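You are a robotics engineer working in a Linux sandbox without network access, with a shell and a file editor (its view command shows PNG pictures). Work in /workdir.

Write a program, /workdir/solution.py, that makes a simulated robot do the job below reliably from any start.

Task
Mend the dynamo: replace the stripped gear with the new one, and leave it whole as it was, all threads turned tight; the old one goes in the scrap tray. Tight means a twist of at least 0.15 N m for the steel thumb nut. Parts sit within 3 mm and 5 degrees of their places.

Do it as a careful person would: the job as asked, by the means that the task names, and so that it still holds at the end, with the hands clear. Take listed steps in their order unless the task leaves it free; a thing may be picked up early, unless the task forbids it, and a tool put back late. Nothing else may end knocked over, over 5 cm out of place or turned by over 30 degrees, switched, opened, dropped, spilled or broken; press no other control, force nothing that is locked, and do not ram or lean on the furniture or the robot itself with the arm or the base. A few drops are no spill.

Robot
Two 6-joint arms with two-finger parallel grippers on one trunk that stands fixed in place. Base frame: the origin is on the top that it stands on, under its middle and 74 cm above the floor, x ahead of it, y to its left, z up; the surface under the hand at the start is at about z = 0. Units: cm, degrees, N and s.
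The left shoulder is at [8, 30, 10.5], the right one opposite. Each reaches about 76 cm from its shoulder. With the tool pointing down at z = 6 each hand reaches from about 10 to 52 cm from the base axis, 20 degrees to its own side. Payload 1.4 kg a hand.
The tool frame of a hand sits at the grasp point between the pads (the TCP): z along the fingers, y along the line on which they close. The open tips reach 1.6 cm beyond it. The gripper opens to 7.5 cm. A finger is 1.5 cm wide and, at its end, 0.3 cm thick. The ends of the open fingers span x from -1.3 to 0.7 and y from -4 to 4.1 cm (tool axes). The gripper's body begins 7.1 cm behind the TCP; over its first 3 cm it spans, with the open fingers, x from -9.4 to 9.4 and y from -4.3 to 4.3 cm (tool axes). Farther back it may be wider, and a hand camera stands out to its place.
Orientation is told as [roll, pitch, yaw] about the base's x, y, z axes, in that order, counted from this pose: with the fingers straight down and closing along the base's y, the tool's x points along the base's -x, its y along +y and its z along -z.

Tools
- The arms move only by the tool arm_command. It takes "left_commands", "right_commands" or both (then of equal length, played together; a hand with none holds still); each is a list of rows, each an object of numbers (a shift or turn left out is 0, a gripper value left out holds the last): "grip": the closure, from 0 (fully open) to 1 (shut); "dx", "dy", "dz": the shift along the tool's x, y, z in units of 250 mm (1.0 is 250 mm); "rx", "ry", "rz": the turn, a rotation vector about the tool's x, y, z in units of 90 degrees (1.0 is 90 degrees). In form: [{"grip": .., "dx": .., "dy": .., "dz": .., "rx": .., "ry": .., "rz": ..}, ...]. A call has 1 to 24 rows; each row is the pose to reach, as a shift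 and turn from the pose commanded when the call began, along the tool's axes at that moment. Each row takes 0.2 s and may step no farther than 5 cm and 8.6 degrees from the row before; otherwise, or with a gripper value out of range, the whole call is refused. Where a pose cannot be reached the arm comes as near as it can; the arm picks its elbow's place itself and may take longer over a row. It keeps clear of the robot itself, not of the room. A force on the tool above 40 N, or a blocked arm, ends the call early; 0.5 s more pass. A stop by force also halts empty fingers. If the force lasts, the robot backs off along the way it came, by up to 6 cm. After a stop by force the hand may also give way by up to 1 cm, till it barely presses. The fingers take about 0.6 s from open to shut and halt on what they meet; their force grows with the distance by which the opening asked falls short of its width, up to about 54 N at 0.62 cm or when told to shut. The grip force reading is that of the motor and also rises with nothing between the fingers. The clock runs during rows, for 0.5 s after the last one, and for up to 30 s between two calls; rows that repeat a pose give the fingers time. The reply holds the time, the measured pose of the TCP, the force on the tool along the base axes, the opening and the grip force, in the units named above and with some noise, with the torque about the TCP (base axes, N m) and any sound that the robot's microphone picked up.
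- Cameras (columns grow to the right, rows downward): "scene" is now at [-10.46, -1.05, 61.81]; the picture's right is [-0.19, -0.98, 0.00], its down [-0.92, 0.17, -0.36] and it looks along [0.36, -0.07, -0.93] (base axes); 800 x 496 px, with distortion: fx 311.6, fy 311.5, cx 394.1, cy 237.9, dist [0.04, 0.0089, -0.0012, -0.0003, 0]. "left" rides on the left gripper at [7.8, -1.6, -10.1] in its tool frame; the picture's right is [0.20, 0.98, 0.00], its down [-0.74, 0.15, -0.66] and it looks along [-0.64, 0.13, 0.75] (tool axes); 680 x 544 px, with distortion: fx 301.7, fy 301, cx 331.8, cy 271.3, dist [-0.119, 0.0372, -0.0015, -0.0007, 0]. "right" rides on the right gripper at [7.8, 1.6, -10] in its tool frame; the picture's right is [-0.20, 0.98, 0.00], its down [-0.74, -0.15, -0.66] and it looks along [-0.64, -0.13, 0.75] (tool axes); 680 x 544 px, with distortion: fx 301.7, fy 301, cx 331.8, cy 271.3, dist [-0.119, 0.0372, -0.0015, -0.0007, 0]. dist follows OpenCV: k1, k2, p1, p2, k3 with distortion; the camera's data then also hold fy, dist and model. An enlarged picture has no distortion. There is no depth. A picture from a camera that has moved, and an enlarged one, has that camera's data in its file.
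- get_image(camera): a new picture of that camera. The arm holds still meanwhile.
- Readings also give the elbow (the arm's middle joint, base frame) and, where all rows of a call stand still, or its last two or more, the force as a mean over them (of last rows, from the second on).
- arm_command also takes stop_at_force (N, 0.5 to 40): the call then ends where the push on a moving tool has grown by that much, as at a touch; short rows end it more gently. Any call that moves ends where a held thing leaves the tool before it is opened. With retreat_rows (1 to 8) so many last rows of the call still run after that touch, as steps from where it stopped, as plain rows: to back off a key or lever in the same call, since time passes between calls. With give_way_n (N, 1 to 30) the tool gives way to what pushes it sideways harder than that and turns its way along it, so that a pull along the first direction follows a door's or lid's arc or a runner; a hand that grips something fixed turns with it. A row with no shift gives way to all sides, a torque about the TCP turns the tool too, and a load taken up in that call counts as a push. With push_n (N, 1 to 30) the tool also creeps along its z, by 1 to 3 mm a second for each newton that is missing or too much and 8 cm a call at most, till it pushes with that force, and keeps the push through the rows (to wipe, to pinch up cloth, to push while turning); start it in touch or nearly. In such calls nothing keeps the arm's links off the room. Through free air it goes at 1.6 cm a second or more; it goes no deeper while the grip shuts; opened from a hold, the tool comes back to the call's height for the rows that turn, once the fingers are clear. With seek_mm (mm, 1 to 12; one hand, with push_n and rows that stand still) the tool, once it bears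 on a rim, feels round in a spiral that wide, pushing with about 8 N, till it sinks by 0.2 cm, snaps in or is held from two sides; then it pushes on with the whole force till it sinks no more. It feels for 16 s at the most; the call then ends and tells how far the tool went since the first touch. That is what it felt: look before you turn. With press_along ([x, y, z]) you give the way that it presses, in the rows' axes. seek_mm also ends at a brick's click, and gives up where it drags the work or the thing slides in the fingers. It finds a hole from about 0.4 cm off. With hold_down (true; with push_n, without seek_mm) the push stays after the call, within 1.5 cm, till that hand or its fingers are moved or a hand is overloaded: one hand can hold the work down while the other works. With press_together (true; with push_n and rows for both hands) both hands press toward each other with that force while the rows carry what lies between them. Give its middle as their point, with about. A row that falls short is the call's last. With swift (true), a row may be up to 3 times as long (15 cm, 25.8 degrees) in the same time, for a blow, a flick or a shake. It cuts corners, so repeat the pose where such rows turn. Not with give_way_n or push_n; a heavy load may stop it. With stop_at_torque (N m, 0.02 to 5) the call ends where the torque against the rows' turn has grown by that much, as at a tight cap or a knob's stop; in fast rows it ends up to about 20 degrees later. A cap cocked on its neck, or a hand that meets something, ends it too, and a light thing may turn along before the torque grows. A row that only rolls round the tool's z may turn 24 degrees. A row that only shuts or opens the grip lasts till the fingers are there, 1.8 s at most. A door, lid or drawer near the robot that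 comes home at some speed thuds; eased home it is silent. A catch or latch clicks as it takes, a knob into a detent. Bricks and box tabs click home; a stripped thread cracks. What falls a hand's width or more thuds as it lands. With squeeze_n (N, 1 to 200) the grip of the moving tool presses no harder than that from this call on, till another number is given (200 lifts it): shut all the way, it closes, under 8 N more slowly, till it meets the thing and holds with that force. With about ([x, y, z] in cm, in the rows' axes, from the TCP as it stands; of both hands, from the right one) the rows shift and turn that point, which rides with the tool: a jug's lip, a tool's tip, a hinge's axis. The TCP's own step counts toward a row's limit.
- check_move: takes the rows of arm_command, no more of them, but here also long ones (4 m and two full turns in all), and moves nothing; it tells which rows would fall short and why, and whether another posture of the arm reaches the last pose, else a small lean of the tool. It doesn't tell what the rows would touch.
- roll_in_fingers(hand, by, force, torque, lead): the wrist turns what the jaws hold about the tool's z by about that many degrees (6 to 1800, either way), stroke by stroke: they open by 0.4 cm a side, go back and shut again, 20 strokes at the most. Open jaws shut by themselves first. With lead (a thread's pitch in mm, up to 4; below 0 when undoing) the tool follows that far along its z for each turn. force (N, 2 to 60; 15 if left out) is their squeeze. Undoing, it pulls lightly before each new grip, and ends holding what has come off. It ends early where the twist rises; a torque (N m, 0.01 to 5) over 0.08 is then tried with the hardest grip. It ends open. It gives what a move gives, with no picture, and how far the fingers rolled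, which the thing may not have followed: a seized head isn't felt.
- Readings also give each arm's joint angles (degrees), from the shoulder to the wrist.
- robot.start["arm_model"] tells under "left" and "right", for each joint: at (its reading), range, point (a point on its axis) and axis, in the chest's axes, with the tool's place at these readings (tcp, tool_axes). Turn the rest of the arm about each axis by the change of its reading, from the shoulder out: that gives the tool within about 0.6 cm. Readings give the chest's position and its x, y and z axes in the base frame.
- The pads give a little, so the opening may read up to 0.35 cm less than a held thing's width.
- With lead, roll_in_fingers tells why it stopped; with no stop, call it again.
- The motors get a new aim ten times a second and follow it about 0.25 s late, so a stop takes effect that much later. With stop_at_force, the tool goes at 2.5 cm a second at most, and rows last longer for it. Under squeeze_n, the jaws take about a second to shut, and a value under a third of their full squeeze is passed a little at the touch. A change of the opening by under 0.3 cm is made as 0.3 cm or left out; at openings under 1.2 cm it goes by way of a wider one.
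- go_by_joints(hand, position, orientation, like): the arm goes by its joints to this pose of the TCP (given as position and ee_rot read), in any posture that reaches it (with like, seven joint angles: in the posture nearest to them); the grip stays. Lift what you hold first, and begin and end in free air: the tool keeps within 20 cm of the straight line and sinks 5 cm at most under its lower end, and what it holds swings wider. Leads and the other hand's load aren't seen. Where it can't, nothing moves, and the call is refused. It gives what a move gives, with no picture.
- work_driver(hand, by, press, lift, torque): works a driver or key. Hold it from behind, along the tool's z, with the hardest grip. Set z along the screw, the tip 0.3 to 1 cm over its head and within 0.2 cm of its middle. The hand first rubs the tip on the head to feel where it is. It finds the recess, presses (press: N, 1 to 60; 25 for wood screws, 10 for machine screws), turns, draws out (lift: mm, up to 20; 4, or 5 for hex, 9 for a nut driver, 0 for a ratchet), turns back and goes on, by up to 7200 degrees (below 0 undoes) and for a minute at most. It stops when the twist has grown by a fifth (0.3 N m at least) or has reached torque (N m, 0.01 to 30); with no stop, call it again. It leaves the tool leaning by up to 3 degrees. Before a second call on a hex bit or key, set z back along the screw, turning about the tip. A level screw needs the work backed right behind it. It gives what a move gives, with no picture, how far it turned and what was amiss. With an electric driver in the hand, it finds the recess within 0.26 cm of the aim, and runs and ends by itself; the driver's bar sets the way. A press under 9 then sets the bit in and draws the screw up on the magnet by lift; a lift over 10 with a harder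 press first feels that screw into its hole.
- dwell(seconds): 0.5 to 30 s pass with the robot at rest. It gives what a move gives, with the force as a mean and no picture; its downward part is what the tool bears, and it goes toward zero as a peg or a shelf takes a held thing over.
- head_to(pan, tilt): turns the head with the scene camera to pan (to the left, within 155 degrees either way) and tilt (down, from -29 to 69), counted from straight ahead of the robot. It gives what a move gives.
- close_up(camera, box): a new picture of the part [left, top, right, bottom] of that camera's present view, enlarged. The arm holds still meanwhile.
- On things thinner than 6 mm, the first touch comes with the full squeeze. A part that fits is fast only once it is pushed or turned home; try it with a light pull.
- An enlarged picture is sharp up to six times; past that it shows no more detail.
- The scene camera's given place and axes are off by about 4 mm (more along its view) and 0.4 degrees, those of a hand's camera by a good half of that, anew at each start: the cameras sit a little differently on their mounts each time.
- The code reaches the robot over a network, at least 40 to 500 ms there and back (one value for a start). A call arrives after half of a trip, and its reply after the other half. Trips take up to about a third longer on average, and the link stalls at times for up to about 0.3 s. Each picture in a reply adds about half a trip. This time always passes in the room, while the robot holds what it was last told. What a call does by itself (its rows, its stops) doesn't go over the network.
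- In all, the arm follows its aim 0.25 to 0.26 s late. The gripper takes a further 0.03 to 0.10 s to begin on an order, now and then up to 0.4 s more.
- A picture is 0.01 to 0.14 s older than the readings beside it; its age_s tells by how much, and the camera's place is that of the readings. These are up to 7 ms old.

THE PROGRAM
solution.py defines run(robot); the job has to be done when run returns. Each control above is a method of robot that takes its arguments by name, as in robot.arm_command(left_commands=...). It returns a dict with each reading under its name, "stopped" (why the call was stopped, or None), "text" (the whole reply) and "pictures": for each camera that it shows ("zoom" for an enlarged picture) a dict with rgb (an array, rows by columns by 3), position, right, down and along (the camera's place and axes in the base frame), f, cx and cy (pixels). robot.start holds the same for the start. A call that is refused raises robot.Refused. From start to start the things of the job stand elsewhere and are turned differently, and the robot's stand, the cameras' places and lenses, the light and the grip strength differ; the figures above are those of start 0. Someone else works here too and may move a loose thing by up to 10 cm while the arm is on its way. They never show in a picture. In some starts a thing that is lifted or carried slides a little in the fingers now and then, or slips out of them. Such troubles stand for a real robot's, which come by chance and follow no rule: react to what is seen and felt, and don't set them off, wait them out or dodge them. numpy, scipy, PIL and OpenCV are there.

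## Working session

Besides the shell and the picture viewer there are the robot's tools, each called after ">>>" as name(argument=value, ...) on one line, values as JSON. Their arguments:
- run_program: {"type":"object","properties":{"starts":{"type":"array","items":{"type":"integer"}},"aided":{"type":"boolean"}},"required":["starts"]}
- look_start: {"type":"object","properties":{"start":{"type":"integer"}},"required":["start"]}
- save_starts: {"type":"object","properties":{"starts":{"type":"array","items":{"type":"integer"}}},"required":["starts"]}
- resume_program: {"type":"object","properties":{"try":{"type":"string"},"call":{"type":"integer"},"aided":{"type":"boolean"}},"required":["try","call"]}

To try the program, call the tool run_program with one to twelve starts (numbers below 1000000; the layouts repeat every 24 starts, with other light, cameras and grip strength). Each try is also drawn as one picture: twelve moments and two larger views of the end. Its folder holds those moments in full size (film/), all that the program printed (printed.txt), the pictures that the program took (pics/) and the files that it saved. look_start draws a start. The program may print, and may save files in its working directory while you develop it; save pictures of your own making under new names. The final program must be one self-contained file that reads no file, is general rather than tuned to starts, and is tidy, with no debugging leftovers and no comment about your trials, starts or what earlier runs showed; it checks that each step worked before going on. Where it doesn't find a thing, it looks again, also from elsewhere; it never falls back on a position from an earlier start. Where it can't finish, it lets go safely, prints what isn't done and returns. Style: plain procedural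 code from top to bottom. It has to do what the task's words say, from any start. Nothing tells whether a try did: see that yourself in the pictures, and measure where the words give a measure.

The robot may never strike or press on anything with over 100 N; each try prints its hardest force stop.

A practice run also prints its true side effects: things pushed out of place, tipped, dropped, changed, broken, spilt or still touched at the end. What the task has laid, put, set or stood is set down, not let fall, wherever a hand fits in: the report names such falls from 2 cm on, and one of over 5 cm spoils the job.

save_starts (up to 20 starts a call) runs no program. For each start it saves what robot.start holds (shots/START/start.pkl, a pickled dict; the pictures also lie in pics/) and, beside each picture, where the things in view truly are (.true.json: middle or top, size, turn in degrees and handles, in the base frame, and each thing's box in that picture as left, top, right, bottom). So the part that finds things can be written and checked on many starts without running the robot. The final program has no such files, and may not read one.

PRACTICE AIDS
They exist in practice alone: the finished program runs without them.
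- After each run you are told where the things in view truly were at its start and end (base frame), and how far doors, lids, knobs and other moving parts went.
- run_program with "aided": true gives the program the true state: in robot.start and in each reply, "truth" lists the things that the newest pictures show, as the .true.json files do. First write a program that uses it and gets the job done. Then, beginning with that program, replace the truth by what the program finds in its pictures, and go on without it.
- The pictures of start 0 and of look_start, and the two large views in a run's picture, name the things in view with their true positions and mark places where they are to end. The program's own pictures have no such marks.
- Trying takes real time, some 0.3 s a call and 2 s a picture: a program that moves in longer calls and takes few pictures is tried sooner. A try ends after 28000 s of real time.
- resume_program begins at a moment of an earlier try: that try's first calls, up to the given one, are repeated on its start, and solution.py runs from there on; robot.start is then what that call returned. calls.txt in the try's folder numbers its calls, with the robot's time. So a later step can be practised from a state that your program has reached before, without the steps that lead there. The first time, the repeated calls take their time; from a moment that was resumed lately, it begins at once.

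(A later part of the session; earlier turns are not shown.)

```bash
cd /workdir/dev; cat p4_handle.py
```

```text
# ---------------------------------------------------------------- handling parts

STUD = {'left': -10.0, 'right': 10.0}
ALONG = {'left': 0.0, 'right': 180.0}
SHAFT, PIN, LAST_GEAR = -3.48, 1.56, 4.5
PITCH, NUT_SEAT, NUT_OFF = 0.1, 6.45, 7.09
TRAVEL = 12.5
SWERVE = [pose(z=-0.4), pose(0.45, 0, -0.7, 1, 0, 2), pose(0, 0.45, -0.7, 0, 1, 2), pose(z=-0.6), pose(z=-0.3), np.eye(4)]


def home_of(hand, name):
    """A part's place in the dynamo's frame."""
    u, level = {'knob': (SHAFT, 6.65), 'bar': (0, 5.98), 'nut': (STUD[hand], NUT_SEAT)}.get(name, (PIN, 4.0))
    return pose(u, 0, level)


def over(u, v, z, yaw):
    return dynamo() @ upright(u, v, z, yaw)


def rest_pose(hand):
    return upright(21, 30 * SIDE[hand], 13, 0)


def rise(hand, z=TRAVEL, **options):
    goal = true_pose(hand)
    goal[2, 3] = z
    return move(hand, goal, **options)


def go(hand, goal, height=TRAVEL):
    """Up, across at a safe height and carefully down."""
    here = true_pose(hand)
    if np.linalg.norm(goal[:2, 3] - here[:2, 3]) > 1.5 or abs(wrap(heading(goal) - heading(here))) > 20:
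        if here[2, 3] < height - 0.5:
            rise(hand, height)
        above = pose(z=max(height - goal[2, 3], 0)) @ goal
        for station in way_round(hand, here, above) + [above] * int(goal[2, 3] < height - 0.5):
            move(hand, station)
    move(hand, goal)


def retire(hand):
    go(hand, rest_pose(hand))


def lower(hand, goal, force=6):
    """Go down the last bit slowly, till the goal or till something is met."""
    for _ in range(3):
        before = true_pose(hand)[2, 3]
        arrived = move(hand, goal, pace=0.15, stop_at_force=force)
        left = true_pose(hand)[2, 3] - goal[2, 3]
        trace('  lower', left.round(2), S['read'][hand + '_force'], arrived)
        if arrived or left < 0.5 or before - true_pose(hand)[2, 3] < 0.15:
            return


def settle(hand, aim, near=0.12):
    """Bring the open hand down to a pose that is given in the dynamo's frame, by looking and correcting."""
    for _ in range(8):
        look(hand)
        goal = dynamo() @ aim
        error = numbers(inv(true_pose(hand)) @ goal)
        trace('  settle', error.round(2))
        if np.hypot(*error[:2]) < near and abs(error[2]) < 1.5 * near and np.linalg.norm(error[3:]) < 1.2:
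            return
        if np.hypot(*error[:2]) > (1.5 if error[2] > 1.5 else 0.7):
            above = pose(z=max(10.5, aim[2, 3] + 2) - aim[2, 3]) @ goal
            rise(hand, max(above[2, 3], true_pose(hand)[2, 3]))
            go(hand, above, above[2, 3])
        elif error[2] > 1:
            move(hand, goal, pace=0.5, stop_at_force=15)
        else:
            move(hand, goal, rest=1)
            if np.linalg.norm(error[:3]) < 2.5 * near:
                return
    if np.linalg.norm(error[:3]) > 0.5:
        raise Trouble(f'the {hand} hand does not get to its place on the dynamo')


def grip(hand, name, force=None):
    if abs(shut(hand, force or PARTS[name]['force']) - PARTS[name]['width']) < 0.25:
        S['held'][hand], S['span'][hand] = name, opening(hand)
    trace('  grip', name, opening(hand), S['read'][hand + '_finger_force'])
    return S['held'][hand] == name


def lifts_alone(hand, grasp):
    """Lift what is gripped a little; where the case comes along, go down again."""
    rise(hand, grasp[2, 3] + 2.2, pace=0.3)
    if on_case(grasp[:3, 3]) and 0.5 < case_raised(hand, carry(inv(dynamo()), grasp[:3, 3])[0]) < np.inf:
        lower(hand, grasp, 20)
        return False
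    return True


def let_go(hand, name):
    S['held'][hand] = None
    set_opening(hand, PARTS[name]['width'] + 1.8)


def leave(hand, name):
    """Let go and lift the open fingers clear."""
    let_go(hand, name)
    rise(hand, max(11, true_pose(hand)[2, 3]))


def grasp_yaws(hand, name, thing):
    """The hand's headings for taking up a part or setting it down, the best first."""
    if name == 'bar':
        return heading(thing) + np.array([0, 180])
    u, v, _ = carry(inv(dynamo()), thing[:3, 3])
    away = np.array([u - np.clip(u, -11.5, 11.5), v])
    distance, bearing = from_foot(hand, thing[:3, 3])
    turns = np.array([0, 30, -30, 60, -60, 90, -90, 120, -120, 180, 15, -15])
    if np.linalg.norm(away) < 6:
        yaw = heading(dynamo()) + np.degrees(np.arctan2(away[1], away[0]))
        turns = np.array([0, 30, -30, 180, 150, 210, 60, -60, 90, -90])
    elif name == 'knob':
        yaw = heading(thing)
    else:
        yaw = bearing + (45 * SIDE[hand] if distance < 18 else 0)
    if name == 'knob':
        yaw += wrap(heading(thing) - yaw, 30)
    return yaw + turns * SIDE[hand]


def along_axis(thing, height, yaw):
    """The pose of a hand that points down a thing's axis, at a height above its foot."""
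    lean = np.cross([0, 0, 1], thing[:3, 2]) * (lean_of(thing) > 3)
    return pose(*thing[:3, 3], *np.degrees(lean)) @ upright(0, 0, height, yaw)


def trespass(T):
    """By how many steps of 2 cm the gripper's body reaches into the room behind the work, where the leaflet leans."""
    x, y, z = carry(T, [[x, y, -7.1] for x in (-9.4, 9.4) for y in (-4.3, 4.3)]).T
    return np.max((x - 30 - 0.36 * z) * (np.abs(y) < 30), initial=0) // 2


def best_grasp(hand, name, grasps):
    for grasp in sorted(grasps, key=trespass):
        if reachable(hand, grasp):
            return grasp
    raise Trouble(f'the {name} is out of reach')


def grasp_pose(hand, name, thing, attempt=0):
    """The hand's pose on an upright part; later attempts turn about a round one and shift along the bar."""
    yaws = grasp_yaws(hand, name, thing)
    if name == 'bar':
        thing = thing @ pose((0, 0, 4.5, -4.5, 7.5, -7.5, 0)[attempt])
    else:
        yaws = np.roll(yaws, -attempt)
    return best_grasp(hand, name, [along_axis(thing, PARTS[name]['tips'] + TIP, yaw) for yaw in yaws])


def viewpoints(hand, name, near):
    """Poses from which the hand's camera sees a place: from straight above, then from round about."""
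    views = []
    for shift in ((0, 0), (-7, 0), (6, 0), (0, -9), (0, 9), (-7, -9), (-7, 9)):
        x, y = near[:2, 3] + shift
        distance, bearing = from_foot(hand, np.array([np.clip(x, 12 if abs(y) < 18 else 0, 26 if abs(y) < 39 else 40), y]))
        place = carry(pose(*FOOT[hand], rz=bearing), [np.clip(distance, 15, 42), 0, TRAVEL])
        for yaw in [*grasp_yaws(hand, name, near), bearing]:
            q = joints_for(hand, upright(*place, yaw))
            if joint_margin(q) > -6 and abs(q[5]) < 108:
                views.append(upright(*place, yaw))
                break
    return views


def find(hand, name):
    """Look for an upright part where it was last known to be and round about; give its pose, or None."""
    for view in viewpoints(hand, name, S['place'][hand, name]):
        go(hand, view)
        pic = picture(hand)
        sight_case(hand, pic)
        found = spot(hand, pic, name, S['place'][hand, name])
        if found is not None:
            S['place'][hand, name] = found
            return found
    return None


def inspect(hand, name, near):
    """Look at a place from three sides for a part in any attitude; give a score and the pose of its waist."""
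    place, views = viewpoints(hand, name, near)[0][:3, 3], []
    point = np.r_[near[:2, 3], 5.5 if on_case(near[:3, 3]) else 1.5]
    for roll in np.array([-95, 0, 95]) * (1 if backward(hand, read_pose(hand))[5] * SIDE[hand] < 0 else -1):
        go(hand, upright(*place, yaw_at_roll(hand, place, roll)))
        sight_case(hand, picture(hand))
        views.append(edge_view(hand, name, point))
    score, waist = best_pose(views, name, near)
    trace('inspect', name, round(score, 2), waist[:3, 3].round(2), round(lean_of(waist)), truth_near(name, waist)); keep(hand, name, near, views, score, waist)
    on_open_table, by_leaflet = abs(waist[1, 3]) > 38, waist[0, 3] > 29.5 and abs(waist[1, 3]) < 29
    return score + 0.05 * on_open_table - 0.04 * by_leaflet, waist


def search(hand, name):
    """Look for a fallen part where it fell, and then at the likeliest places round about; give the pose of its waist."""
    near = S['place'][hand, name]
    tried, fits = [near], [inspect(hand, name, near)]
    for view in viewpoints(hand, name, near) * 2:
        if fits[-1][0] > 0.12 or len(fits) > 5:
            break
        go(hand, view)
        found = [(score, T) for score, T in patches(hand, picture(hand), name, near, 22)
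                 if all(np.linalg.norm((T - U)[:2, 3]) > 3 for U in tried) and could_lie(name, T[:3, 3] + [0, 0, 1])]
        if found:
            tried.append(max(found, key=lambda patch: patch[0])[1])
            fits.append(inspect(hand, name, tried[-1]))
    score, waist = max(fits, key=lambda fit: fit[0])
    if score < 0.09:
        raise Trouble(f'the {name} is not to be found')
    return waist


def footprint(length, width):
    return lambda u, v: share((np.abs(u) < length / 2) & (np.abs(v) < width / 2) | (np.hypot(u, v) < 4.2))


def bare_place(hand, length, width, liked, yaws):
    """A pose on the bare table beside an arm with so much room about it, near the place liked; y counts outward."""
    s, bare = SIDE[hand], False
    for x, y, yaw, enough in ((25, 44, 90, 0.98), (28, 46, -45, 0.96), (19, 44, 60, 0.94), (28, 41, 90, 0.9)):
        go(hand, upright(x, s * y, TRAVEL, s * yaw))
        grid, colour, seen = plan_view(picture(hand), hand_camera(hand), 0, (5, s * 46 - 16), (50, s * 46 + 16), 0.25)
        bare |= is_bare(colour) & seen
        reach = np.linalg.norm(grid[..., :2] - FOOT[hand], axis=-1)
        barred = (reach < 19) | (reach > 32) | (s * grid[..., 1] < 40)
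        bias = -0.003 * np.linalg.norm(grid[..., :2] * [1, s] - liked, axis=-1) - barred
        score, place = best_places(grid, bare, 14, footprint(length, width), s * np.array(yaws), bias=bias)[0]
        trace('bare', length, round(score, 3), numbers(place).round(1))
        if score > enough:
            return place
    raise Trouble('there is no room on the table to lay a part down')


def most_tilt(name, waist):
    """How far a hand that holds a part on the table can tilt and keep its body clear."""
    return 34.5 + 4.6 * max(waist_height(name, waist), 0.9)


def across_waist(hand, name, waist, bench):
    """A grasp across a round part's waist; on the bench it leans the way the part does, so as to turn it far."""
    lean, azimuth = lean_of(waist), np.degrees(np.arctan2(waist[1, 2], waist[0, 2]))
    liked = grasp_yaws(hand, name, waist)[0] if bench is None else heading(bench)
    yaws = azimuth + np.array([0, 180, 90, -90][:4 if abs(lean - 90) < 30 and bench is None else 2])
    if lean > 165 or lean < 15:
        yaws = liked + np.arange(-180, 180, 30)
    grasps = []
    for yaw in sorted(yaws, key=lambda yaw: abs(wrap(yaw - liked))):
        tilt = min(most_tilt(name, waist), lean / 2) * (bench is not None and abs(wrap(yaw - liked)) < 25)
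        height = max(0.55 + 0.01 * tilt - waist_height(name, waist), 0)
        tilt *= 1 if abs(wrap(yaw - azimuth)) < 90 else -1
        grasps.append(pose(*waist[:3, 3] + [0, 0, height], rz=yaw) @ pose(ry=tilt) @ upright(0, 0, TIP - 0.45, 0))
    return best_grasp(hand, name, grasps)


def turn_up(hand, name, waist, bench):
    """Take a round part by its waist and set it down nearer to upright on a bare stretch of the table, the bench;
    give the bench's pose."""
    if bench is not None and np.linalg.norm((waist - bench)[:2, 3]) > 4:
        bench = None
    grasp = across_waist(hand, name, waist, bench)
    set_opening(hand, 4.2 if name == 'nut' else 6.4)
    go(hand, pose(z=3.5) @ grasp)
    view = edge_view(hand, name, waist[:3, 3])
    seen, *_ = likely_poses([view], name, waist[:3, 3], [pose(*-waist[:3, 3]) @ waist], [(waist[2, 3], [0])], 0.8) + [waist]
    trace('  closer', (seen - waist)[:3, 3].round(2), numbers(grasp @ DOWN).round(1))
    grasp = seen @ inv(waist) @ grasp
    move(hand, pose(z=1.2) @ grasp, pace=0.5, stop_at_force=15)
    lower(hand, grasp, 10)
    if shut(hand, PARTS[name]['force']) < 0.4:
        trace('  missed')
        set_opening(hand, 4.2)
        return bench
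    S['held'][hand], S['span'][hand] = name, opening(hand)
    held = inv(true_pose(hand)) @ seen
    trace('  took', opening(hand), numbers(held).round(1))
    if not lifts_alone(hand, grasp):
        leave(hand, name)
        raise Trouble(f'the {name} is caught on the dynamo')
    if bench is None:
        bench = bare_place(hand, 0, 0, (26, 44), [0])
        bench = bench @ pose(rz=from_foot(hand, bench[:3, 3])[1] - 75 * SIDE[hand])
    options = [bench @ pose(ry=tilt) @ DOWN @ held for tilt in np.arange(-48, 49, 2)]
    options = [T for T in options if lean_of(T @ inv(held) @ DOWN) < most_tilt(name, T)]
    goal = min(options, key=lambda T: min(lean_of(T), 110) + 0.05 * lean_of(T @ inv(held) @ DOWN))
    goal[:3, 3] = bench[:3, 3] + [0, 0, waist_height(name, goal)]
    trace('  set at', round(lean_of(goal)), numbers(goal @ inv(held) @ DOWN).round(1))
    go(hand, pose(z=2) @ goal @ inv(held), min(true_pose(hand)[2, 3] + 2, TRAVEL))
    lower(hand, pose(z=-0.9) @ goal @ inv(held))
    S['held'][hand], S['place'][hand, name] = None, bench
    set_opening(hand, min(opening(hand) + 1.8, 7.5))
    rise(hand, 8)
    return bench


def find_fallen(hand, name, askew):
    """Find a part in any attitude; stand it upright if it is not, or if it is thought askew. Give the pose of its foot."""
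    bench = None
    S['fallen'].add((hand, name))
    set_opening(hand, 7.5)
    for _ in range(7):
        waist = search(hand, name)
        if name == 'bar' or lean_of(waist) < 25 and not askew:
            middle = along_axis(waist, 0, heading(waist) if name == 'bar' else 0) @ DOWN
            S['place'][hand, name] = middle @ pose(z=-SOLIDS[name]['waist'])
            return S['place'][hand, name]
        S['place'][hand, name] = pose(*waist[:3, 3])
        bench, askew = turn_up(hand, name, waist, bench), False
    raise Trouble(f'the {name} could not be turned upright')


def awkward(held):
    """Whether the bar is held back to front or off its middle."""
    return abs(heading(DOWN @ held)) > 90 or abs(held[0, 3]) > 3


def pick(hand, name):
    """Take up a part that lies about; give its pose in the tool frame."""
    for attempt in range(7):
        near = None if (hand, name) in S['fallen'] else find(hand, name)
        if near is None:
            near = find_fallen(hand, name, attempt % 2)
        let_go(hand, name)
        grasp = grasp_pose(hand, name, near, attempt)
        go(hand, grasp @ pose(z=-4.0))
        doubt = 0.6 if (hand, name) in S['fallen'] else 0.2
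        found = spot_closely(hand, name, near, np.arange(-doubt, doubt + 0.1, 0.2))
        if found is None:
            continue
        x, y, z, _, _, turn = numbers(inv(near) @ found)
        found = near @ pose(x, y, np.clip(z, -doubt, doubt), rz=turn)
        grasp = found @ pose(rz=0 if name in ('bar', 'knob') else -turn) @ inv(near) @ grasp
        S['place'][hand, name] = found
        move(hand, grasp @ pose(z=-1.0), pace=0.5, stop_at_force=15)
        lower(hand, grasp, 10)
        if grip(hand, name) and lifts_alone(hand, grasp):
            held = inv(grasp) @ found
            held = held if name == 'bar' and awkward(held) else in_hand(hand, name, held)
            if held is not None:
                S['fallen'].discard((hand, name))
                return held
            lower(hand, grasp)
        leave(hand, name)
    raise Trouble(f'the {name} could not be taken up')


def set_down(hand, name, place, goal):
    """Lower what is held till it stands at a place, and let go; goal is the hand's pose then."""
    go(hand, pose(z=1.2) @ goal, min(true_pose(hand)[2, 3], TRAVEL))
    lower(hand, pose(z=-0.45) @ goal)
    leave(hand, name)
    S['place'][hand, name] = place


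def pass_with_bar(held, goal):
    """Carry the bar lengthwise through the gap in front of the left arm's foot."""
    rise('left', 11)
    start = (true_pose('left') @ held)[1, 3]
    gates = [pose(22.5, 22, 9.5, rz=-90), pose(24, 39, 9.5, rz=-65)]
    for gate in gates if goal[1, 3] > start else gates[::-1]:
        if min(start, goal[1, 3]) - 2 < gate[1, 3] < max(start, goal[1, 3]) + 2:
            move('left', gate @ inv(held))


def part_pose(hand, held):
    return inv(dynamo()) @ true_pose(hand) @ held


def still_held(hand, name, held):
    """Measure anew how a part sits in the hand."""
    found = in_hand(hand, name, held)
    if found is None:
        send(hand, [np.eye(4)] * 3)
        found = in_hand(hand, name, held)
    return held if found is None else found


def hover(hand, name, held, target):
    """Hold a part at a pose in the dynamo's frame. As the joints stick, each correction ends on the same path."""
    holes = [[u, 0, 0] for u in (STUD.values() if name == 'bar' else [0])]
    for _ in range(3):
        look(hand)
        goal = dynamo() @ target @ inv(held)
        if np.linalg.norm(goal[:2, 3] - true_pose(hand)[:2, 3]) < 1.5:
            break
        go(hand, pose(z=max(11 - goal[2, 3], 1)) @ goal, 11)
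    move(hand, dynamo() @ target @ inv(held), pace=1.2)
    held = still_held(hand, name, held)
    for attempt in range(7):
        step = inv(true_pose(hand)) @ dynamo() @ target @ inv(held)
        if np.linalg.norm(step[:3, 3]) > 1.5 or np.linalg.norm(numbers(step)[3:]) > 5:
            go(hand, dynamo() @ target @ inv(held), 11)
        else:
            send(hand, [step @ swerve for swerve in SWERVE])
        look(hand)
        miss = carry(part_pose(hand, held), holes) - carry(target, holes)
        trace('  hover', miss.round(2).tolist(), numbers(inv(target) @ part_pose(hand, held))[3:].round(1))
        if np.linalg.norm(miss[:, :2], axis=1).max() < 0.05 + 0.01 * attempt:
            break
    return held


def thread_on(hand, name, held, target, depth, deep_enough):
    """Lower a held part over its pin, studs or shaft from a pose just above; give its pose in the hand."""
    for shift in ((0, 0), (0, 0), (0.08, 0), (-0.08, 0), (0, 0.08), (0, -0.08)):
        held = hover(hand, name, held, pose(*shift) @ target)
        top = true_pose(hand)[2, 3]
        lower(hand, pose(z=target[2, 3] - part_pose(hand, held)[2, 3] - depth) @ true_pose(hand), 8)
        held = still_held(hand, name, held)
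        look(hand)
        trace('threaded', name, numbers(part_pose(hand, held)).round(2), S['read'][hand + '_force'])
        if part_pose(hand, held)[2, 3] < deep_enough:
            return held
        rise(hand, top + 0.2, pace=0.5)
    raise Trouble(f'the {name} does not go on')


def yaw_at_roll(hand, place, roll):
    """The heading that the hand has over this place when its last joint reads roll."""
    yaw = heading(forward(hand, joints_for(hand, upright(*place, 0)) * [1, 1, 1, 1, 1, 0]))
    for _ in range(12):
        yaw += np.clip(roll - SIDE[hand] * joints_for(hand, upright(*place, yaw))[5], -40, 40) * 0.8
    return yaw


def stroke_ends(hand):
    """The least and the greatest heading, in the dynamo's frame, that the wrist can take on its nut."""
    place = carry(dynamo(), [STUD[hand], 0, 8.6])
    return [yaw_at_roll(hand, place, roll) - heading(dynamo()) for roll in (-111, 111)]


def turn_nut(hand, level, yaw, **options):
    """Turn the gripped nut to a heading, following its thread; give its new level, and whether the turn ran to its end."""
    start = winding(hand, true_pose(hand))

    def level_at(T):
        return np.clip(level + PITCH * (winding(hand, T) - start) / 360, NUT_SEAT, NUT_OFF + 0.06)

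    height = level_at(over(STUD[hand], 0, 8.6, yaw)) + PARTS['nut']['tips'] + TIP
    arrived = move(hand, over(STUD[hand], 0, height, yaw), **options)
    loosen_dynamo(0.05, 0.25)
    show(hand, f'turned {level_at(true_pose(hand)):.2f}')
    return level_at(true_pose(hand)), arrived


def comes_free(hand, u):
    """Lift what is gripped a little; where the case comes along, go down again."""
    look(hand)
    start, lifted = true_pose(hand)[2, 3], 0.0
    for step in (0.6, 0.6):
        send(hand, [pose(z=-step * f) for f in (0.33, 0.67, 1)])
        lifted += step
        gap = true_pose(hand)[2, 3] - start - case_raised(hand, u)
        trace(f'pulled {lifted} gap {gap:.2f}', S['read'][hand + '_force'])
        if gap < 0.4 * lifted:
            send(hand, [pose(z=lifted * f) for f in (0.33, 0.67, 1)])
            loosen_dynamo(0.1, 0.4)
            return False
    return True


def seat_level(hand, name):
    """Look from above whether a part is on its stud, pin or shaft; give its foot's level, or None."""
    home = home_of(hand, name)
    for back, turn in ((1.5, 0), (1.5, 35), (3.0, -35)):
        go(hand, dynamo() @ pose(home[0, 3], rz=ALONG[hand] + turn) @ upright(-back, 0, 11.5, 0), 11.5)
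        look(hand)
        level = level_on_axis(hand, name, home)
        if level is not None:
            return level
    return None
```

```bash
cd /workdir/dev; cat p5_job.py dev.py inj.py r4.py r2.py rs.sh tr.sh full.py
```

```text
# ---------------------------------------------------------------- taking apart

def wake(hand):
    """Learn how a hand and its camera truly sit, from its own fingers and from three views of the dynamo."""
    y, z = read_pose(hand)[1:3, 3]
    move(hand, upright(22, y, max(z, 13), 0))
    for turn in (0, 30, -30):
        move(hand, rest_pose(hand) @ pose(rz=turn))
        if fit_mount(hand, picture(hand)):
            break
    else:
        raise Trouble(f'the {hand} camera does not show its fingers')
    for share_of_stud, yaw in ((0.9, -20), (0.5, 25), (0.7, 0)):
        go(hand, over(share_of_stud * STUD[hand], 0, TRAVEL + 0.5, ALONG[hand] + yaw))
        look(hand)


def take_off(hand, name, level):
    """Grip a part on the dynamo and draw it off upward; give its pose in the tool frame."""
    yaw = 200 if hand == 'right' else 0
    home = home_of(hand, name)
    aim = upright(home[0, 3], 0, level + PARTS[name]['tips'] + TIP, yaw)
    for _ in range(3):
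        let_go(hand, name)
        go(hand, over(home[0, 3], 0, 11, yaw), 11)
        settle(hand, aim)
        if grip(hand, name) and lifts_alone(hand, dynamo() @ aim):
            rise(hand, max(11, aim[2, 3] + 3))
            return DOWN @ pose(z=-TIP - PARTS[name]['tips'], rz=-yaw)
    raise Trouble(f'the {name} does not come off')


def grip_nut(hand, level, yaw, force):
    let_go(hand, 'nut')
    aim = upright(STUD[hand], 0, level + PARTS['nut']['tips'] + TIP, yaw)
    if np.linalg.norm((dynamo() @ aim - true_pose(hand))[:3, 3]) < 1:
        move(hand, dynamo() @ aim, pace=1.5, spin=18, swift=True, rest=1)
    else:
        go(hand, over(STUD[hand], 0, 11, yaw), 11)
    settle(hand, aim)
    if not grip(hand, 'nut', force):
        S['place'][hand, 'nut'] = dynamo() @ home_of(hand, 'nut')
        raise Slipped(f'the {hand} hand has missed its nut')


def undo_nut(hand, level):
    """Unscrew a nut, stroke by stroke, till it lifts off; give its pose in the tool frame."""
    for stroke in range(18):
        first, last = stroke_ends(hand)
        grip_nut(hand, level, first, 200 if stroke == 0 else None)
        level, _ = turn_nut(hand, level, last, spin=10.5, swift=True)
        if level > NUT_OFF - 0.04 and comes_free(hand, STUD[hand]):
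            return DOWN @ pose(z=-TIP - PARTS['nut']['tips'])
    raise Trouble('a nut does not come off')


def after_slip(hand, name, slip):
    """Tell of a slip; give the part's level where it has stayed on its stud, pin or shaft."""
    print(slip)
    leave(hand, name)
    away = (S['place'][hand, name] - dynamo() @ home_of(hand, name))[:2, 3]
    level = seat_level(hand, name) if np.linalg.norm(away) < 2.5 else None
    if level is None:
        S['fallen'].add((hand, name))
    return level


def get_hold(hand, name, level):
    if level is None:
        return pick(hand, name)
    return undo_nut(hand, level) if name == 'nut' else take_off(hand, name, level)


def remove(hand, name, put_away):
    """Take a part off the dynamo and put it away; take it up again where it slips out."""
    level = home_of(hand, name)[2, 3]
    for _ in range(5):
        try:
            if put_away(hand, name, get_hold(hand, name, level)):
                return
            level = None
        except Slipped as slip:
            level = after_slip(hand, name, slip)
    raise Trouble(f'the {name} could not be put away')


def park(hand, name, held):
    """Stand a part at the place chosen for it, a nut on the case beside its stud."""
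    if name == 'nut':
        rise(hand, 10.3, pace=0.7)
        place = pose(0.9 * STUD[hand], 3.65, CASE_HIGH[2])
        aim = inv(dynamo()) @ grasp_pose(hand, name, dynamo() @ place)
        go(hand, pose(z=4.5) @ dynamo() @ aim, 10.3)
        look(hand)
        place, goal = dynamo() @ place, dynamo() @ aim
    elif name == 'bar':
        place, goal = S['parking'], S['parking'] @ inv(held)
        pass_with_bar(held, place)
    else:
        place, goal = S['parking'], grasp_pose(hand, name, S['parking'])
    set_down(hand, name, pose(*place[:3, 3], rz=heading(goal @ held)), goal)
    return True


def find_tray(hand):
    near = pose(*(S['tray'] if S['tray'] is not None else rest_pose(hand)[:2, 3]))
    for view in viewpoints(hand, 'old gear', near):
        go(hand, view, 10.5)
        pic = picture(hand)
        S['tray'] = spot_tray(pic, hand_camera(hand))
        if S['tray'] is not None:
            return pose(*S['tray'], 0.4)
    raise Trouble('the scrap tray is not to be found')


def scrap(hand, name, _):
    """Lay the old gear in the scrap tray; tell whether it is then seen there."""
    place = find_tray(hand)
    for _ in range(3):
        goal = grasp_pose(hand, name, place)
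        go(hand, pose(z=4) @ goal, 10.5)
        middle = spot_tray(picture(hand), hand_camera(hand))
        if middle is not None and np.linalg.norm(middle - place[:2, 3]) < 1.5:
            break
        place = find_tray(hand)
    set_down(hand, name, place, goal)
    gear = find(hand, name)
    middle = spot_tray(picture(hand), hand_camera(hand))
    return gear is not None and np.linalg.norm(gear[:2, 3] - (find_tray(hand)[:2, 3] if middle is None else middle)) < 4.5


# ---------------------------------------------------------------- putting together

def put_gear_on(hand, name, held):
    """Set the new gear on its pin with its teeth between those of the large gear."""
    go(hand, over(PIN + 2, 0, 10.5, 0), 10.5)
    look(hand)
    middle = carry(dynamo(), [SHAFT, 0, 4.6])
    pic = enlarged(hand, carry(inv(true_pose(hand)), middle), 9)
    phase = tooth_phase(pic, inv(dynamo()) @ hand_camera(hand), [SHAFT, 0, 4.6], 3.0, 30,
                        contrast(pic['soft'][..., 0], pic['soft'][..., 2]))
    trace('phase', round(phase, 1))
    held = still_held(hand, name, held)
    base = heading(DOWN @ held)
    held = thread_on(hand, name, held, pose(PIN, 0, 6.0, rz=base + wrap(9 - 1.5 * phase - base, 18)), 2.15, 5.2)
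    for turn in (5, -10, 15, -20, 25, -15):
        if part_pose(hand, held)[2, 3] < 4.25:
            break
        move(hand, true_pose(hand) @ held @ pose(rz=turn) @ inv(held), spin=1.5, pivot=held[:3, 3], push_n=4)
        held = still_held(hand, name, held)
        look(hand)
        trace('wiggled', numbers(part_pose(hand, held)).round(2))
    leave(hand, name)


def put_bar_on(hand, name, held):
    if awkward(held):
        park(hand, name, held)
        held = pick(hand, name)
    pass_with_bar(held, dynamo())
    go(hand, over(0, 0, 11, -heading(DOWN @ held)), 11)
    thread_on(hand, name, still_held(hand, name, held), pose(0, 0, 7.8), 2.1, 6.25)
    leave(hand, name)


def start_nut(hand, held):
    """Turn a held nut onto its stud till a light pull no longer lifts it off."""
    u = STUD[hand]
    for shift in ((0, 0), (0, 0), (0.08, 0), (-0.08, 0), (0, 0.08), (0, -0.08)):
        first, last = stroke_ends(hand)
        base = heading(DOWN @ held)
        go(hand, over(u, 0, 10.5, last), 10.5)
        held = hover(hand, 'nut', still_held(hand, 'nut', held), pose(*shift) @ pose(u, 0, 7.4, rz=last + base))
        lower(hand, pose(z=-0.6) @ true_pose(hand), 5)
        for yaw in np.linspace(last, first, 3)[1:]:
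            look(hand)
            goal = dynamo() @ pose(u, 0, part_pose(hand, held)[2, 3], rz=yaw + base) @ inv(held)
            move(hand, goal, pivot=held[:3, 3], push_n=4)
            show(hand, 'starting')
        loosen_dynamo(0.05, 0.25)
        send(hand, [np.eye(4)] * 3, push_n=1)
        if not comes_free(hand, u):
            return
    raise Trouble('a nut does not take on its thread')


def draw_clear(hand):
    """Ease this end of the case a little away by its gripped nut, where it stands close to a foot of the robot."""
    for _ in range(2):
        feet = (ROBOT_FEET - dynamo()[:2, 3]) @ dynamo()[:2, :2]
        feet, core = feet[feet[:, 0] * STUD[hand] > 0], np.array(CASE_HIGH[:2]) - 1
        gap = min(np.clip(feet, -core, core) - feet, key=np.linalg.norm, default=core)
        trace('room', round(np.linalg.norm(gap) - 1, 2))
        if np.linalg.norm(gap) > 2.1:
            return
        shift = (inv(true_pose(hand)) @ dynamo())[:3, :2] @ (2.7 * unit(gap) - gap)
        lifts, shares = np.interp(range(20), [-1, 3, 14, 18], [0, 1, 1, 0]), np.interp(range(20), [4, 11], [0, 1])
        send(hand, [pose(*shift * part - [0, 0, lift]) for lift, part in zip(lifts, shares)])
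        loosen_dynamo(0.6, 3)
        look(hand)


def twist_home(hand):
    """Turn a gripped nut on in small steps; tell whether the twist has come to well above what counts as tight."""
    twists = []
    while len(twists) < 14 and abs(backward(hand, read_pose(hand))[5]) < 114:
        twists.append(send(hand, [pose(rz=3)] * 3)[hand + '_torque'][2])
        if len(twists) > 1 and np.mean(twists[-2:]) > 0.42:
            trace('twists', twists)
            return True
    trace('twists', twists)
    return False


def do_up_nut(hand, level):
    """Screw a started nut down, lightly gripped at first and with the hardest grip near its seat."""
    for _ in range(16):
        first, last = stroke_ends(hand)
        if level > NUT_SEAT + 0.125:
            grip_nut(hand, level, last, None)
            if level < NUT_SEAT + 0.3:
                draw_clear(hand)
            level, _ = turn_nut(hand, level, first, spin=10.5, swift=True)
            continue
        grip_nut(hand, level, last, 200)
        level, arrived = turn_nut(hand, level, first, stop_at_torque=0.22)
        if not arrived and twist_home(hand):
            return leave(hand, 'nut')
    raise Trouble('a nut does not get tight')


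def put_nut_on(hand, _, held):
    start_nut(hand, held)
    do_up_nut(hand, NUT_OFF - 0.09)


def put_knob_on(hand, name, held):
    base = heading(DOWN @ held)
    yaw = 0 if abs(base) < 45 else base + wrap(-base, 30)
    go(hand, over(SHAFT, 0, 11.5, yaw - base), 11.5)
    thread_on(hand, name, still_held(hand, name, held), pose(SHAFT, 0, 7.8, rz=yaw), 0.95, 7.25)
    shut(hand, 200)
    S['heard'] = ''
    for force in (24, 30, 30):
        send(hand, [np.eye(4)] * 10, push_n=force)
        show(hand, 'pushed')
        if 'snap' in S['heard']:
            break
    send(hand, [np.eye(4)] * 6, push_n=2)
    leave(hand, name)


def install(hand, name, put_on):
    """Take up a part and fit it to the dynamo, till it is seen to sit at its place."""
    level, home = None, home_of(hand, name)
    for _ in range(5):
        try:
            put_on(hand, name, get_hold(hand, name, level))
            S['place'][hand, name] = dynamo() @ home
            level = seat_level(hand, name)
            if level is not None and level < home[2, 3] + 0.2:
                return
        except Slipped as slip:
            level = after_slip(hand, name, slip)
    raise Trouble(f'the {name} could not be brought to its place')


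# ---------------------------------------------------------------- the job

def survey():
    pic = prepared(S['robot'].start['pictures']['scene'])
    find_dynamo(pic)
    S['tray'] = spot_tray(pic, camera_pose(pic))
    wake('left')
    S['place']['left', 'new gear'] = pose(*rest_pose('left')[:2, 3], 0.3)
    if find('left', 'new gear') is None:
        raise Trouble('the new gear is not to be found')


def knob_off():
    S['parking'] = bare_place('left', 0, 0, (14, 48), [0])
    remove('left', 'knob', park)


def left_nut_off():
    remove('left', 'nut', park)
    retire('left')


def right_nut_off():
    wake('right')
    remove('right', 'nut', park)
    retire('right')


def bar_off():
    S['parking'] = bare_place('left', 26, 5.6, (31, 44), [-45, -55, -65])
    remove('left', 'bar', park)
    retire('left')


def old_gear_out():
    remove('right', 'old gear', scrap)
    retire('right')


def new_gear_in():
    install('left', 'new gear', put_gear_on)


def bar_on():
    install('left', 'bar', put_bar_on)


def left_nut_on():
    install('left', 'nut', put_nut_on)
    retire('left')


def right_nut_on():
    install('right', 'nut', put_nut_on)
    retire('right')


def knob_on():
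    install('left', 'knob', put_knob_on)
    retire('left')


STEPS = [('finding the dynamo and the new gear', survey), ('taking the knob off', knob_off),
         ('taking the left nut off', left_nut_off), ('taking the right nut off', right_nut_off),
         ('taking the cover bar off', bar_off), ('putting the stripped gear in the scrap tray', old_gear_out),
         ('fitting the new gear', new_gear_in), ('putting the cover bar back', bar_on),
         ('screwing the left nut tight', left_nut_on), ('screwing the right nut tight', right_nut_on),
         ('pressing the knob on', knob_on)]


def stand_down(hand):
    """Set down what the hand still holds, open it and lift it clear."""
    name, S['held'][hand] = S['held'][hand], None
    if name:
        goal = true_pose(hand)
        goal[2, 3] = PARTS[name]['tips'] + TIP - 0.3
        lower(hand, goal)
    set_opening(hand, min(opening(hand) + 1.8, 7.5))
    rise(hand, max(TRAVEL, true_pose(hand)[2, 3]))


def run(robot):
    begin(robot)
    for done, (_, step) in enumerate(STEPS):
        try:
            step()
        except Exception as trouble:
            print(f'Stopped, as {trouble}. Not done: ' + '; '.join(text for text, _ in STEPS[done:]) + '.')
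            for hand in SIDE:
                stand_down(hand)
            return
    print('The dynamo is mended, and the stripped gear lies in the scrap tray.')


import pickle, copy, time as _time, os
np.set_printoptions(linewidth=200, suppress=True, precision=3)
LOG = []
T0=_time.time()
def trace(*a):
    with open('trace.txt', 'a') as f: print(f"[{len(LOG)+S.get('base',0)} {S['read']['time']:.0f}s w{_time.time()-T0:.0f}]", *a, file=f)
def checkpoint(name):
    pickle.dump(({k: v for k, v in S.items() if k != 'robot'}, len(LOG) + S.get('base', 0)), open(f'ck_{name}.pkl', 'wb'))
def relens():
    S.setdefault('place', {})
    if 'lens' not in S: S['lens'] = pickle.load(open('/workdir/shots/0/start.pkl', 'rb'))['pictures']
def restore(robot, path):
    d, n = pickle.load(open(path, 'rb')); S.update(d); S['robot'] = robot; S['base'] = n; relens(); S.setdefault('doubt', {h: arm_cover(h) for h in SIDE}); S.setdefault('span', {}); S.setdefault('fallen', set())
def restore_log(robot, d, call):
    L = pickle.load(open(d + '/log.pkl', 'rb')); base = next(e['S'].get('base', 0) for _, _, e in L if e.get('S'))
    snap = [e['S'] for _, _, e in L[:call - base + 1] if e.get('S')][-1]
    S.update(snap); S['robot'] = robot; S['base'] = call; relens()
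    S['read'] = [e for _, _, e in L[:call - base + 1] if 'left_position' in e][-1]
def show(h, tag=''):
    r = S['read']; extra = [l for l in r['text'].split('\n') if not l.startswith(('right_', 'left_', 'chest', 'head', 'time', 'left joints', 'right joints', 'stops so far'))]
    T = inv(dynamo()) @ true_pose(h)
    trace(tag, 'at', T[:3, 3].round(2), numbers(T @ DOWN)[3:].round(1), 'F', r[h + '_force'], 'T', r[h + '_torque'], 'w', r[h + '_grip_width'], r[h + '_finger_force'], (r['stopped'] or '')[:70], extra or '')
def truth(name, r=None):
    return [(t.get('centre'), t.get('yaw'), t.get('tilt'), t.get('foot_top_z')) for t in (r or LOG[-1][2]).get('truth', []) if t['name'] == name]
class Spy:
    def __init__(self, robot): self._r = robot; self.start = robot.start; self.Refused = robot.Refused
    def __getattr__(self, name):
        f = getattr(self._r, name)
        def call(**kw):
            if len(LOG) > 1200 or _time.time() - T0 > 2700: raise RuntimeError('budget')
            r = f(**kw)
            e = {k: v for k, v in r.items() if k != 'pictures'}
            e['pics'] = {c: {k: v for k, v in p.items() if k != 'rgb'} for c, p in r.get('pictures', {}).items()}
            e['S'] = copy.deepcopy({k: v for k, v in S.items() if k not in ('robot','lens')}) if e['pics'] else None
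            if e['S']: e['S']['read'] = {k: v for k, v in e['S']['read'].items() if k != 'pictures'}
            LOG.append((name, kw, e))
            return r
        return call
def dev_run(robot, body):
    try: body(Spy(robot))
    except Exception as e:
        import traceback
        trace(traceback.format_exc()[-1200:]); print('CRASH', repr(e)[:100])
    finally:
        s = {k: v for k, v in robot.start.items() if k != 'pictures'}
        s['pics'] = {c: {k: v for k, v in p.items() if k != 'rgb'} for c, p in robot.start.get('pictures', {}).items()}; s['S'] = None
        pickle.dump([('start', {}, s)] + LOG, open('log.pkl', 'wb'))
def zoom_at(h,P,w):
    return enlarged(h,carry(inv(true_pose(h))@dynamo(),P),w)
def odd(hand, control, a):
    r = S['read']; st = r.get('stopped') or ''
    expected = ('changed by as much' in st and 'stop_at_force' in a) or 'torque grew' in st
    extra = [l for l in r['text'].split('\n') if not l.startswith(('right_', 'left_', 'chest', 'head', 'time', 'left joints', 'right joints', 'stops so far', 'stopped', 'hardest press'))]
    if (st and not expected) or extra: trace('ODD', hand, true_pose(hand)[:3, 3].round(1), st[:200], [e[:200] for e in extra], 'w', opening(hand), 'F', r[hand + '_force'])
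def steps_from(robot, first=0, last=99):
    import traceback
    for i, (text, step) in list(enumerate(STEPS))[first:last]:
        checkpoint(str(i)); trace('=====', i, text)
        try: step()
        except Exception as e:
            trace(traceback.format_exc()[-900:]); trace('FAILED', i, text, e); print('FAILED', i, text, e)
        else: continue
        for h in SIDE: stand_down(h)
        return
    trace('ALL DONE'); print('ALL DONE')
TN={'knob':'hand knob','nut':'steel thumb nut','bar':'cover bar','new gear':'new gear','old gear':'stripped gear'}
def truth_near(name, T):
    ts=[t for _,_,e in LOG[-6:] for t in e.get('truth',[]) if t['name']==TN[name] and e['pics']]
    if not ts: return None
    t=min(ts[::-1],key=lambda t:np.linalg.norm(np.array(t['centre'][:2])-T[:2,3])); return t['centre'],t['tilt']
def keep(hand,name,near,views,score,waist):
    pickle.dump(dict(hand=hand,name=name,near=near,views=views,score=score,waist=waist,truth=truth_near(name,waist),state=S['state'],call=len(LOG)+S.get('base',0)),open(f"insp_{len(LOG)+S.get('base',0)}.pkl",'wb'))
INJ={}
_move=move
def move(hand,goal,*a,**kw):
    name=S['held'][hand]; plan=INJ.get((hand,name)); here=true_pose(hand)
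    if name and plan and here[2,3]>9.5 and np.linalg.norm(goal[:2,3]-here[:2,3])>1.5 and (hand,name) not in S['fallen']:
        plan[0][0]-=1
        if plan[0][0]<0:
            _,f,tip=plan.pop(0)
            T=pose(rz=(winding(hand,goal)-winding(hand,here))*f)@here; T[:3,3]=here[:3,3]*(1-f)+goal[:3,3]*f
            _move(hand,T)
            if tip: _move(hand,T@pose(ry=tip))
            S['held'][hand]=None; set_opening(hand,PARTS[name]['width']+1.8); send(hand,[np.eye(4)]*3)
            if tip: _move(hand,T)
            S['robot'].get_image(camera=hand)
            trace('INJECTED',hand,name,T[:3,3].round(1),tip,truth_near(name,T))
            S['held'][hand]=name; lose(hand)
    return _move(hand,goal,*a,**kw)
def body(robot):
    begin(robot); rng=np.random.default_rng(int(robot.start['pictures']['scene']['rgb'].sum()))
    keys={1:('left','knob'),2:('left','nut'),3:('right','nut'),4:('left','bar'),5:('right','old gear'),6:('left','new gear'),7:('left','bar'),8:('left','nut'),9:('right','nut'),10:('left','knob')}
    chosen=[4,7]+[int(rng.choice([1,2,3,5,6,8,9,10]))]*(rng.random()<OTHERS)
    def wrapped(i,step):
        def f():
            INJ.clear()
            if i in chosen:
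                name=keys[i][1]; n={'bar':3,'nut':1}.get(name,2)
                k=rng.integers(0,n) if name!='bar' else rng.choice([0,0,0,1]) if i==4 else rng.choice([1,2,2,2])
                INJ[keys[i]]=[[k,rng.uniform(0.05,0.95),0 if rng.random()<0.7 else rng.choice([-1,1])*rng.integers(5,15)]]
            step()
        return f
    STEPS[:]=[(t,wrapped(i,s)) for i,(t,s) in enumerate(STEPS)]
    trace('chosen',sorted(chosen)); steps_from(robot)
OTHERS=0.0
def run(robot): dev_run(robot,body)
def body(robot):
    begin(robot); rng=np.random.default_rng(int(robot.start['pictures']['scene']['rgb'].sum()))
    keys={1:('left','knob'),2:('left','nut'),3:('right','nut'),4:('left','bar'),5:('right','old gear'),6:('left','new gear'),7:('left','bar'),8:('left','nut'),9:('right','nut'),10:('left','knob')}
    chosen=rng.choice(list(keys),3,replace=False)
    def wrapped(i,step):
        def f():
            INJ.clear()
            if i in chosen:
                name=keys[i][1]; n={'bar':3,'nut':1}.get(name,2)
                tip=0 if rng.random()<0.4 else rng.choice([-1,1])*(rng.integers(5,15) if name=="bar" else rng.integers(20,40))
                INJ[keys[i]]=[[rng.integers(0,n),rng.uniform(0.1,0.9),tip]]
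            step()
        return f
    STEPS[:]=[(t,wrapped(i,s)) for i,(t,s) in enumerate(STEPS)]
    trace('chosen',sorted(chosen)); steps_from(robot)
def run(robot): dev_run(robot,body)
#!/bin/bash
# rs.sh RUN CALL HAND NAME STEP_FROM STEP_TO ACTION : resume right after an injected or real slip
cat > tmp.py <<EOF
def body(robot):
    restore_log(robot,'/workdir/runs/$1',$2); hand,name='$3','$4'
    here=true_pose(hand); S['held'][hand]=None; S['place'][hand,name]=pose(*here[:2,3],rz=wrap(heading(here)+70,180)-70)
    level=after_slip(hand,name,'slipped')
    held=get_hold(hand,name,level)
    $7
    steps_from(robot,$5,$6)
def run(robot): dev_run(robot,body)
EOF
./mk.sh tmp.py
#!/bin/bash
grep -v 'settle\|^  File\|^    \|\] case \|turned\|grip nut' /workdir/runs/$1/trace.txt | cut -c1-${2:-170}
def body(robot):
    begin(robot); steps_from(robot)
def run(robot): dev_run(robot,body)
```

```bash
cd /workdir/runs; ls | tr '\n' ' ' | cut -c1-3000; echo; grep -l 'slipped' */printed.txt | tr '\n' ' '; echo; for d in $(grep -l 'slipped' */printed.txt | cut -d/ -f1); do grep -H 'ODD.*\(leav\|left the\|slip\|lost\|no longer\)' $d/trace.txt 2>/dev/null | cut -c1-260; done | head -40
```

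```text
002_start0 003_start0 004_start0 005_start2 006_start0 006_start12 006_start8 007_start0 008_start0 009_start0 010_start0 011_start0 012_start15 012_start19 012_start8 013_start0 014_start0 015_start0 016_start0 017_start0 018_start0 019_start0 020_start0 021_start0 022_start0 023_start1 023_start14 023_start4 023_start9 024_start1 024_start14 024_start4 024_start9 025_start0 025_start10 025_start11 025_start12 025_start13 025_start15 025_start2 025_start3 025_start5 025_start6 025_start7 025_start8 026_start0 026_start11 026_start15 026_start16 026_start17 026_start18 026_start19 026_start2 026_start5 027_start15 027_start24 027_start25 027_start26 027_start27 027_start28 027_start30 027_start31 027_start32 027_start33 027_start34 027_start5 028_start0 028_start1 028_start2 028_start3 028_start4 028_start6 029_start0 030_start1 030_start2 030_start3 030_start4 030_start6 030_start7 031_start30 032_start29 032_start35 032_start36 032_start37 032_start38 032_start39 032_start40 032_start41 033_start41 034_start36 035_start35 035_start37 035_start38 035_start40 035_start41 035_start42 035_start43 035_start48 035_start49 035_start50 036_start0 037_start35 038_start42 039_start51 039_start52 039_start53 039_start54 039_start55 039_start56 039_start57 039_start58 039_start59 039_start60 039_start61 039_start62 040_start62 040_start63 040_start64 040_start65 040_start66 040_start67 040_start72 040_start73 040_start74 040_start77 

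026_start2/printed.txt 027_start15/printed.txt 027_start24/printed.txt 027_start28/printed.txt 029_start0/printed.txt 031_start30/printed.txt 032_start29/printed.txt 032_start35/printed.txt 032_start36/printed.txt 032_start37/printed.txt 032_start38/printed.txt 032_start39/printed.txt 032_start40/printed.txt 032_start41/printed.txt 033_start41/printed.txt 034_start36/printed.txt 035_start35/printed.txt 035_start37/printed.txt 035_start38/printed.txt 035_start40/printed.txt 035_start41/printed.txt 035_start42/printed.txt 035_start43/printed.txt 035_start48/printed.txt 035_start49/printed.txt 035_start50/printed.txt 037_start35/printed.txt 038_start42/printed.txt 039_start57/printed.txt 039_start62/printed.txt 040_start62/printed.txt 040_start63/printed.txt 040_start64/printed.txt 040_start65/printed.txt 040_start66/printed.txt 040_start67/printed.txt 040_start72/printed.txt 040_start73/printed.txt 040_start74/printed.txt 040_start77/printed.txt 
026_start2/trace.txt:[277 455s w788] ODD left [27.7 44.3 11. ] stopped in row 4 (left hand): the held thing left the tool; the commanded pose is now the measured one [] w 0.35 F [-1.2, -1.2, -1.3]
027_start15/trace.txt:[215 402s w569] ODD left [21.  36.7 11.2] stopped in row 7 (left hand): the held thing left the tool; the commanded pose is now the measured one [] w 0.0 F [-0.3, -0.9, -1.1]
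027_start15/trace.txt:[231 418s w585] ODD left [20.2 33.  11. ] stopped in row 3 (left hand): the held thing left the tool; the commanded pose is now the measured one [] w 0.0 F [0.9, -0.1, 0.9]
027_start24/trace.txt:[275 456s w620] ODD left [23.  41.2 11.1] stopped in row 9 (left hand): the held thing left the tool; the commanded pose is now the measured one [] w 0.0 F [-1.5, -1.4, -0.1]
027_start28/trace.txt:[340 524s w705] ODD left [18.2 17.1 10.6] stopped in row 1 (left hand): the held thing left the tool; the commanded pose is now the measured one [] w 0.0 F [1.8, -1.0, 1.5]
029_start0/trace.txt:[204 361s w358] ODD left [19.1  4.  11.5] stopped in row 1 (left hand): the held thing left the tool; the commanded pose is now the measured one [] w 0.69 F [0.2, -0.8, 0.0]
035_start37/trace.txt:[942 1489s w2108] ODD left [21.8 43.7 12.9] stopped in row 5 (left hand): the held thing left the tool; the commanded pose is now the measured one [] w 0.0 F [0.3, -0.4, -1.2]
035_start49/trace.txt:[375 574s w779] ODD left [21.1  8.3 12.8] stopped in row 2 (left hand): the held thing left the tool; the commanded pose is now the measured one [] w 0.0 F [-0.2, 0.5, -0.8]
039_start57/trace.txt:[283 480s w657] ODD left [31.  43.9  3.5] stopped in row 7 (left hand): the held thing left the tool; the commanded pose is now the measured one [] w 0.0 F [0.0, 0.0, 0.2]
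039_start62/trace.txt:[201 370s w494] ODD left [22.5 22.  11.1] stopped in row 5 (left hand): the held thing left the tool; the commanded pose is now the measured one [] w 0.0 F [0.4, -0.4, -1.1]
040_start62/trace.txt:[311 524s w712] ODD left [22.4 36.  11. ] stopped in row 5 (left hand): the held thing left the tool; the commanded pose is now the measured one [] w 0.0 F [1.5, -0.6, 2.0]
040_start65/trace.txt:[482 758s w980] ODD left [23.6  4.5 10.1] stopped in row 1 (left hand): the held thing left the tool; the commanded pose is now the measured one [] w 0.0 F [0.8, -0.7, 0.3]
040_start67/trace.txt:[446 710s w895] ODD left [22.5 22.1 11.2] stopped in row 6 (left hand): the held thing left the tool; the commanded pose is now the measured one [] w 0.0 F [-0.6, -0.8, 0.2]
040_start77/trace.txt:[319 591s w698] ODD left [30.8 44.4 11. ] stopped in row 4 (left hand): the held thing left the tool; the commanded pose is now the measured one [] w 0.0 F [1.2, -0.3, 0.1]
040_start77/trace.txt:[372 681s w809] ODD left [24.1 19.1  3.8] stopped in row 6 (left hand): the held thing left the tool; the commanded pose is now the measured one [] w 1.75 F [0.6, 1.0, -2.8]
```

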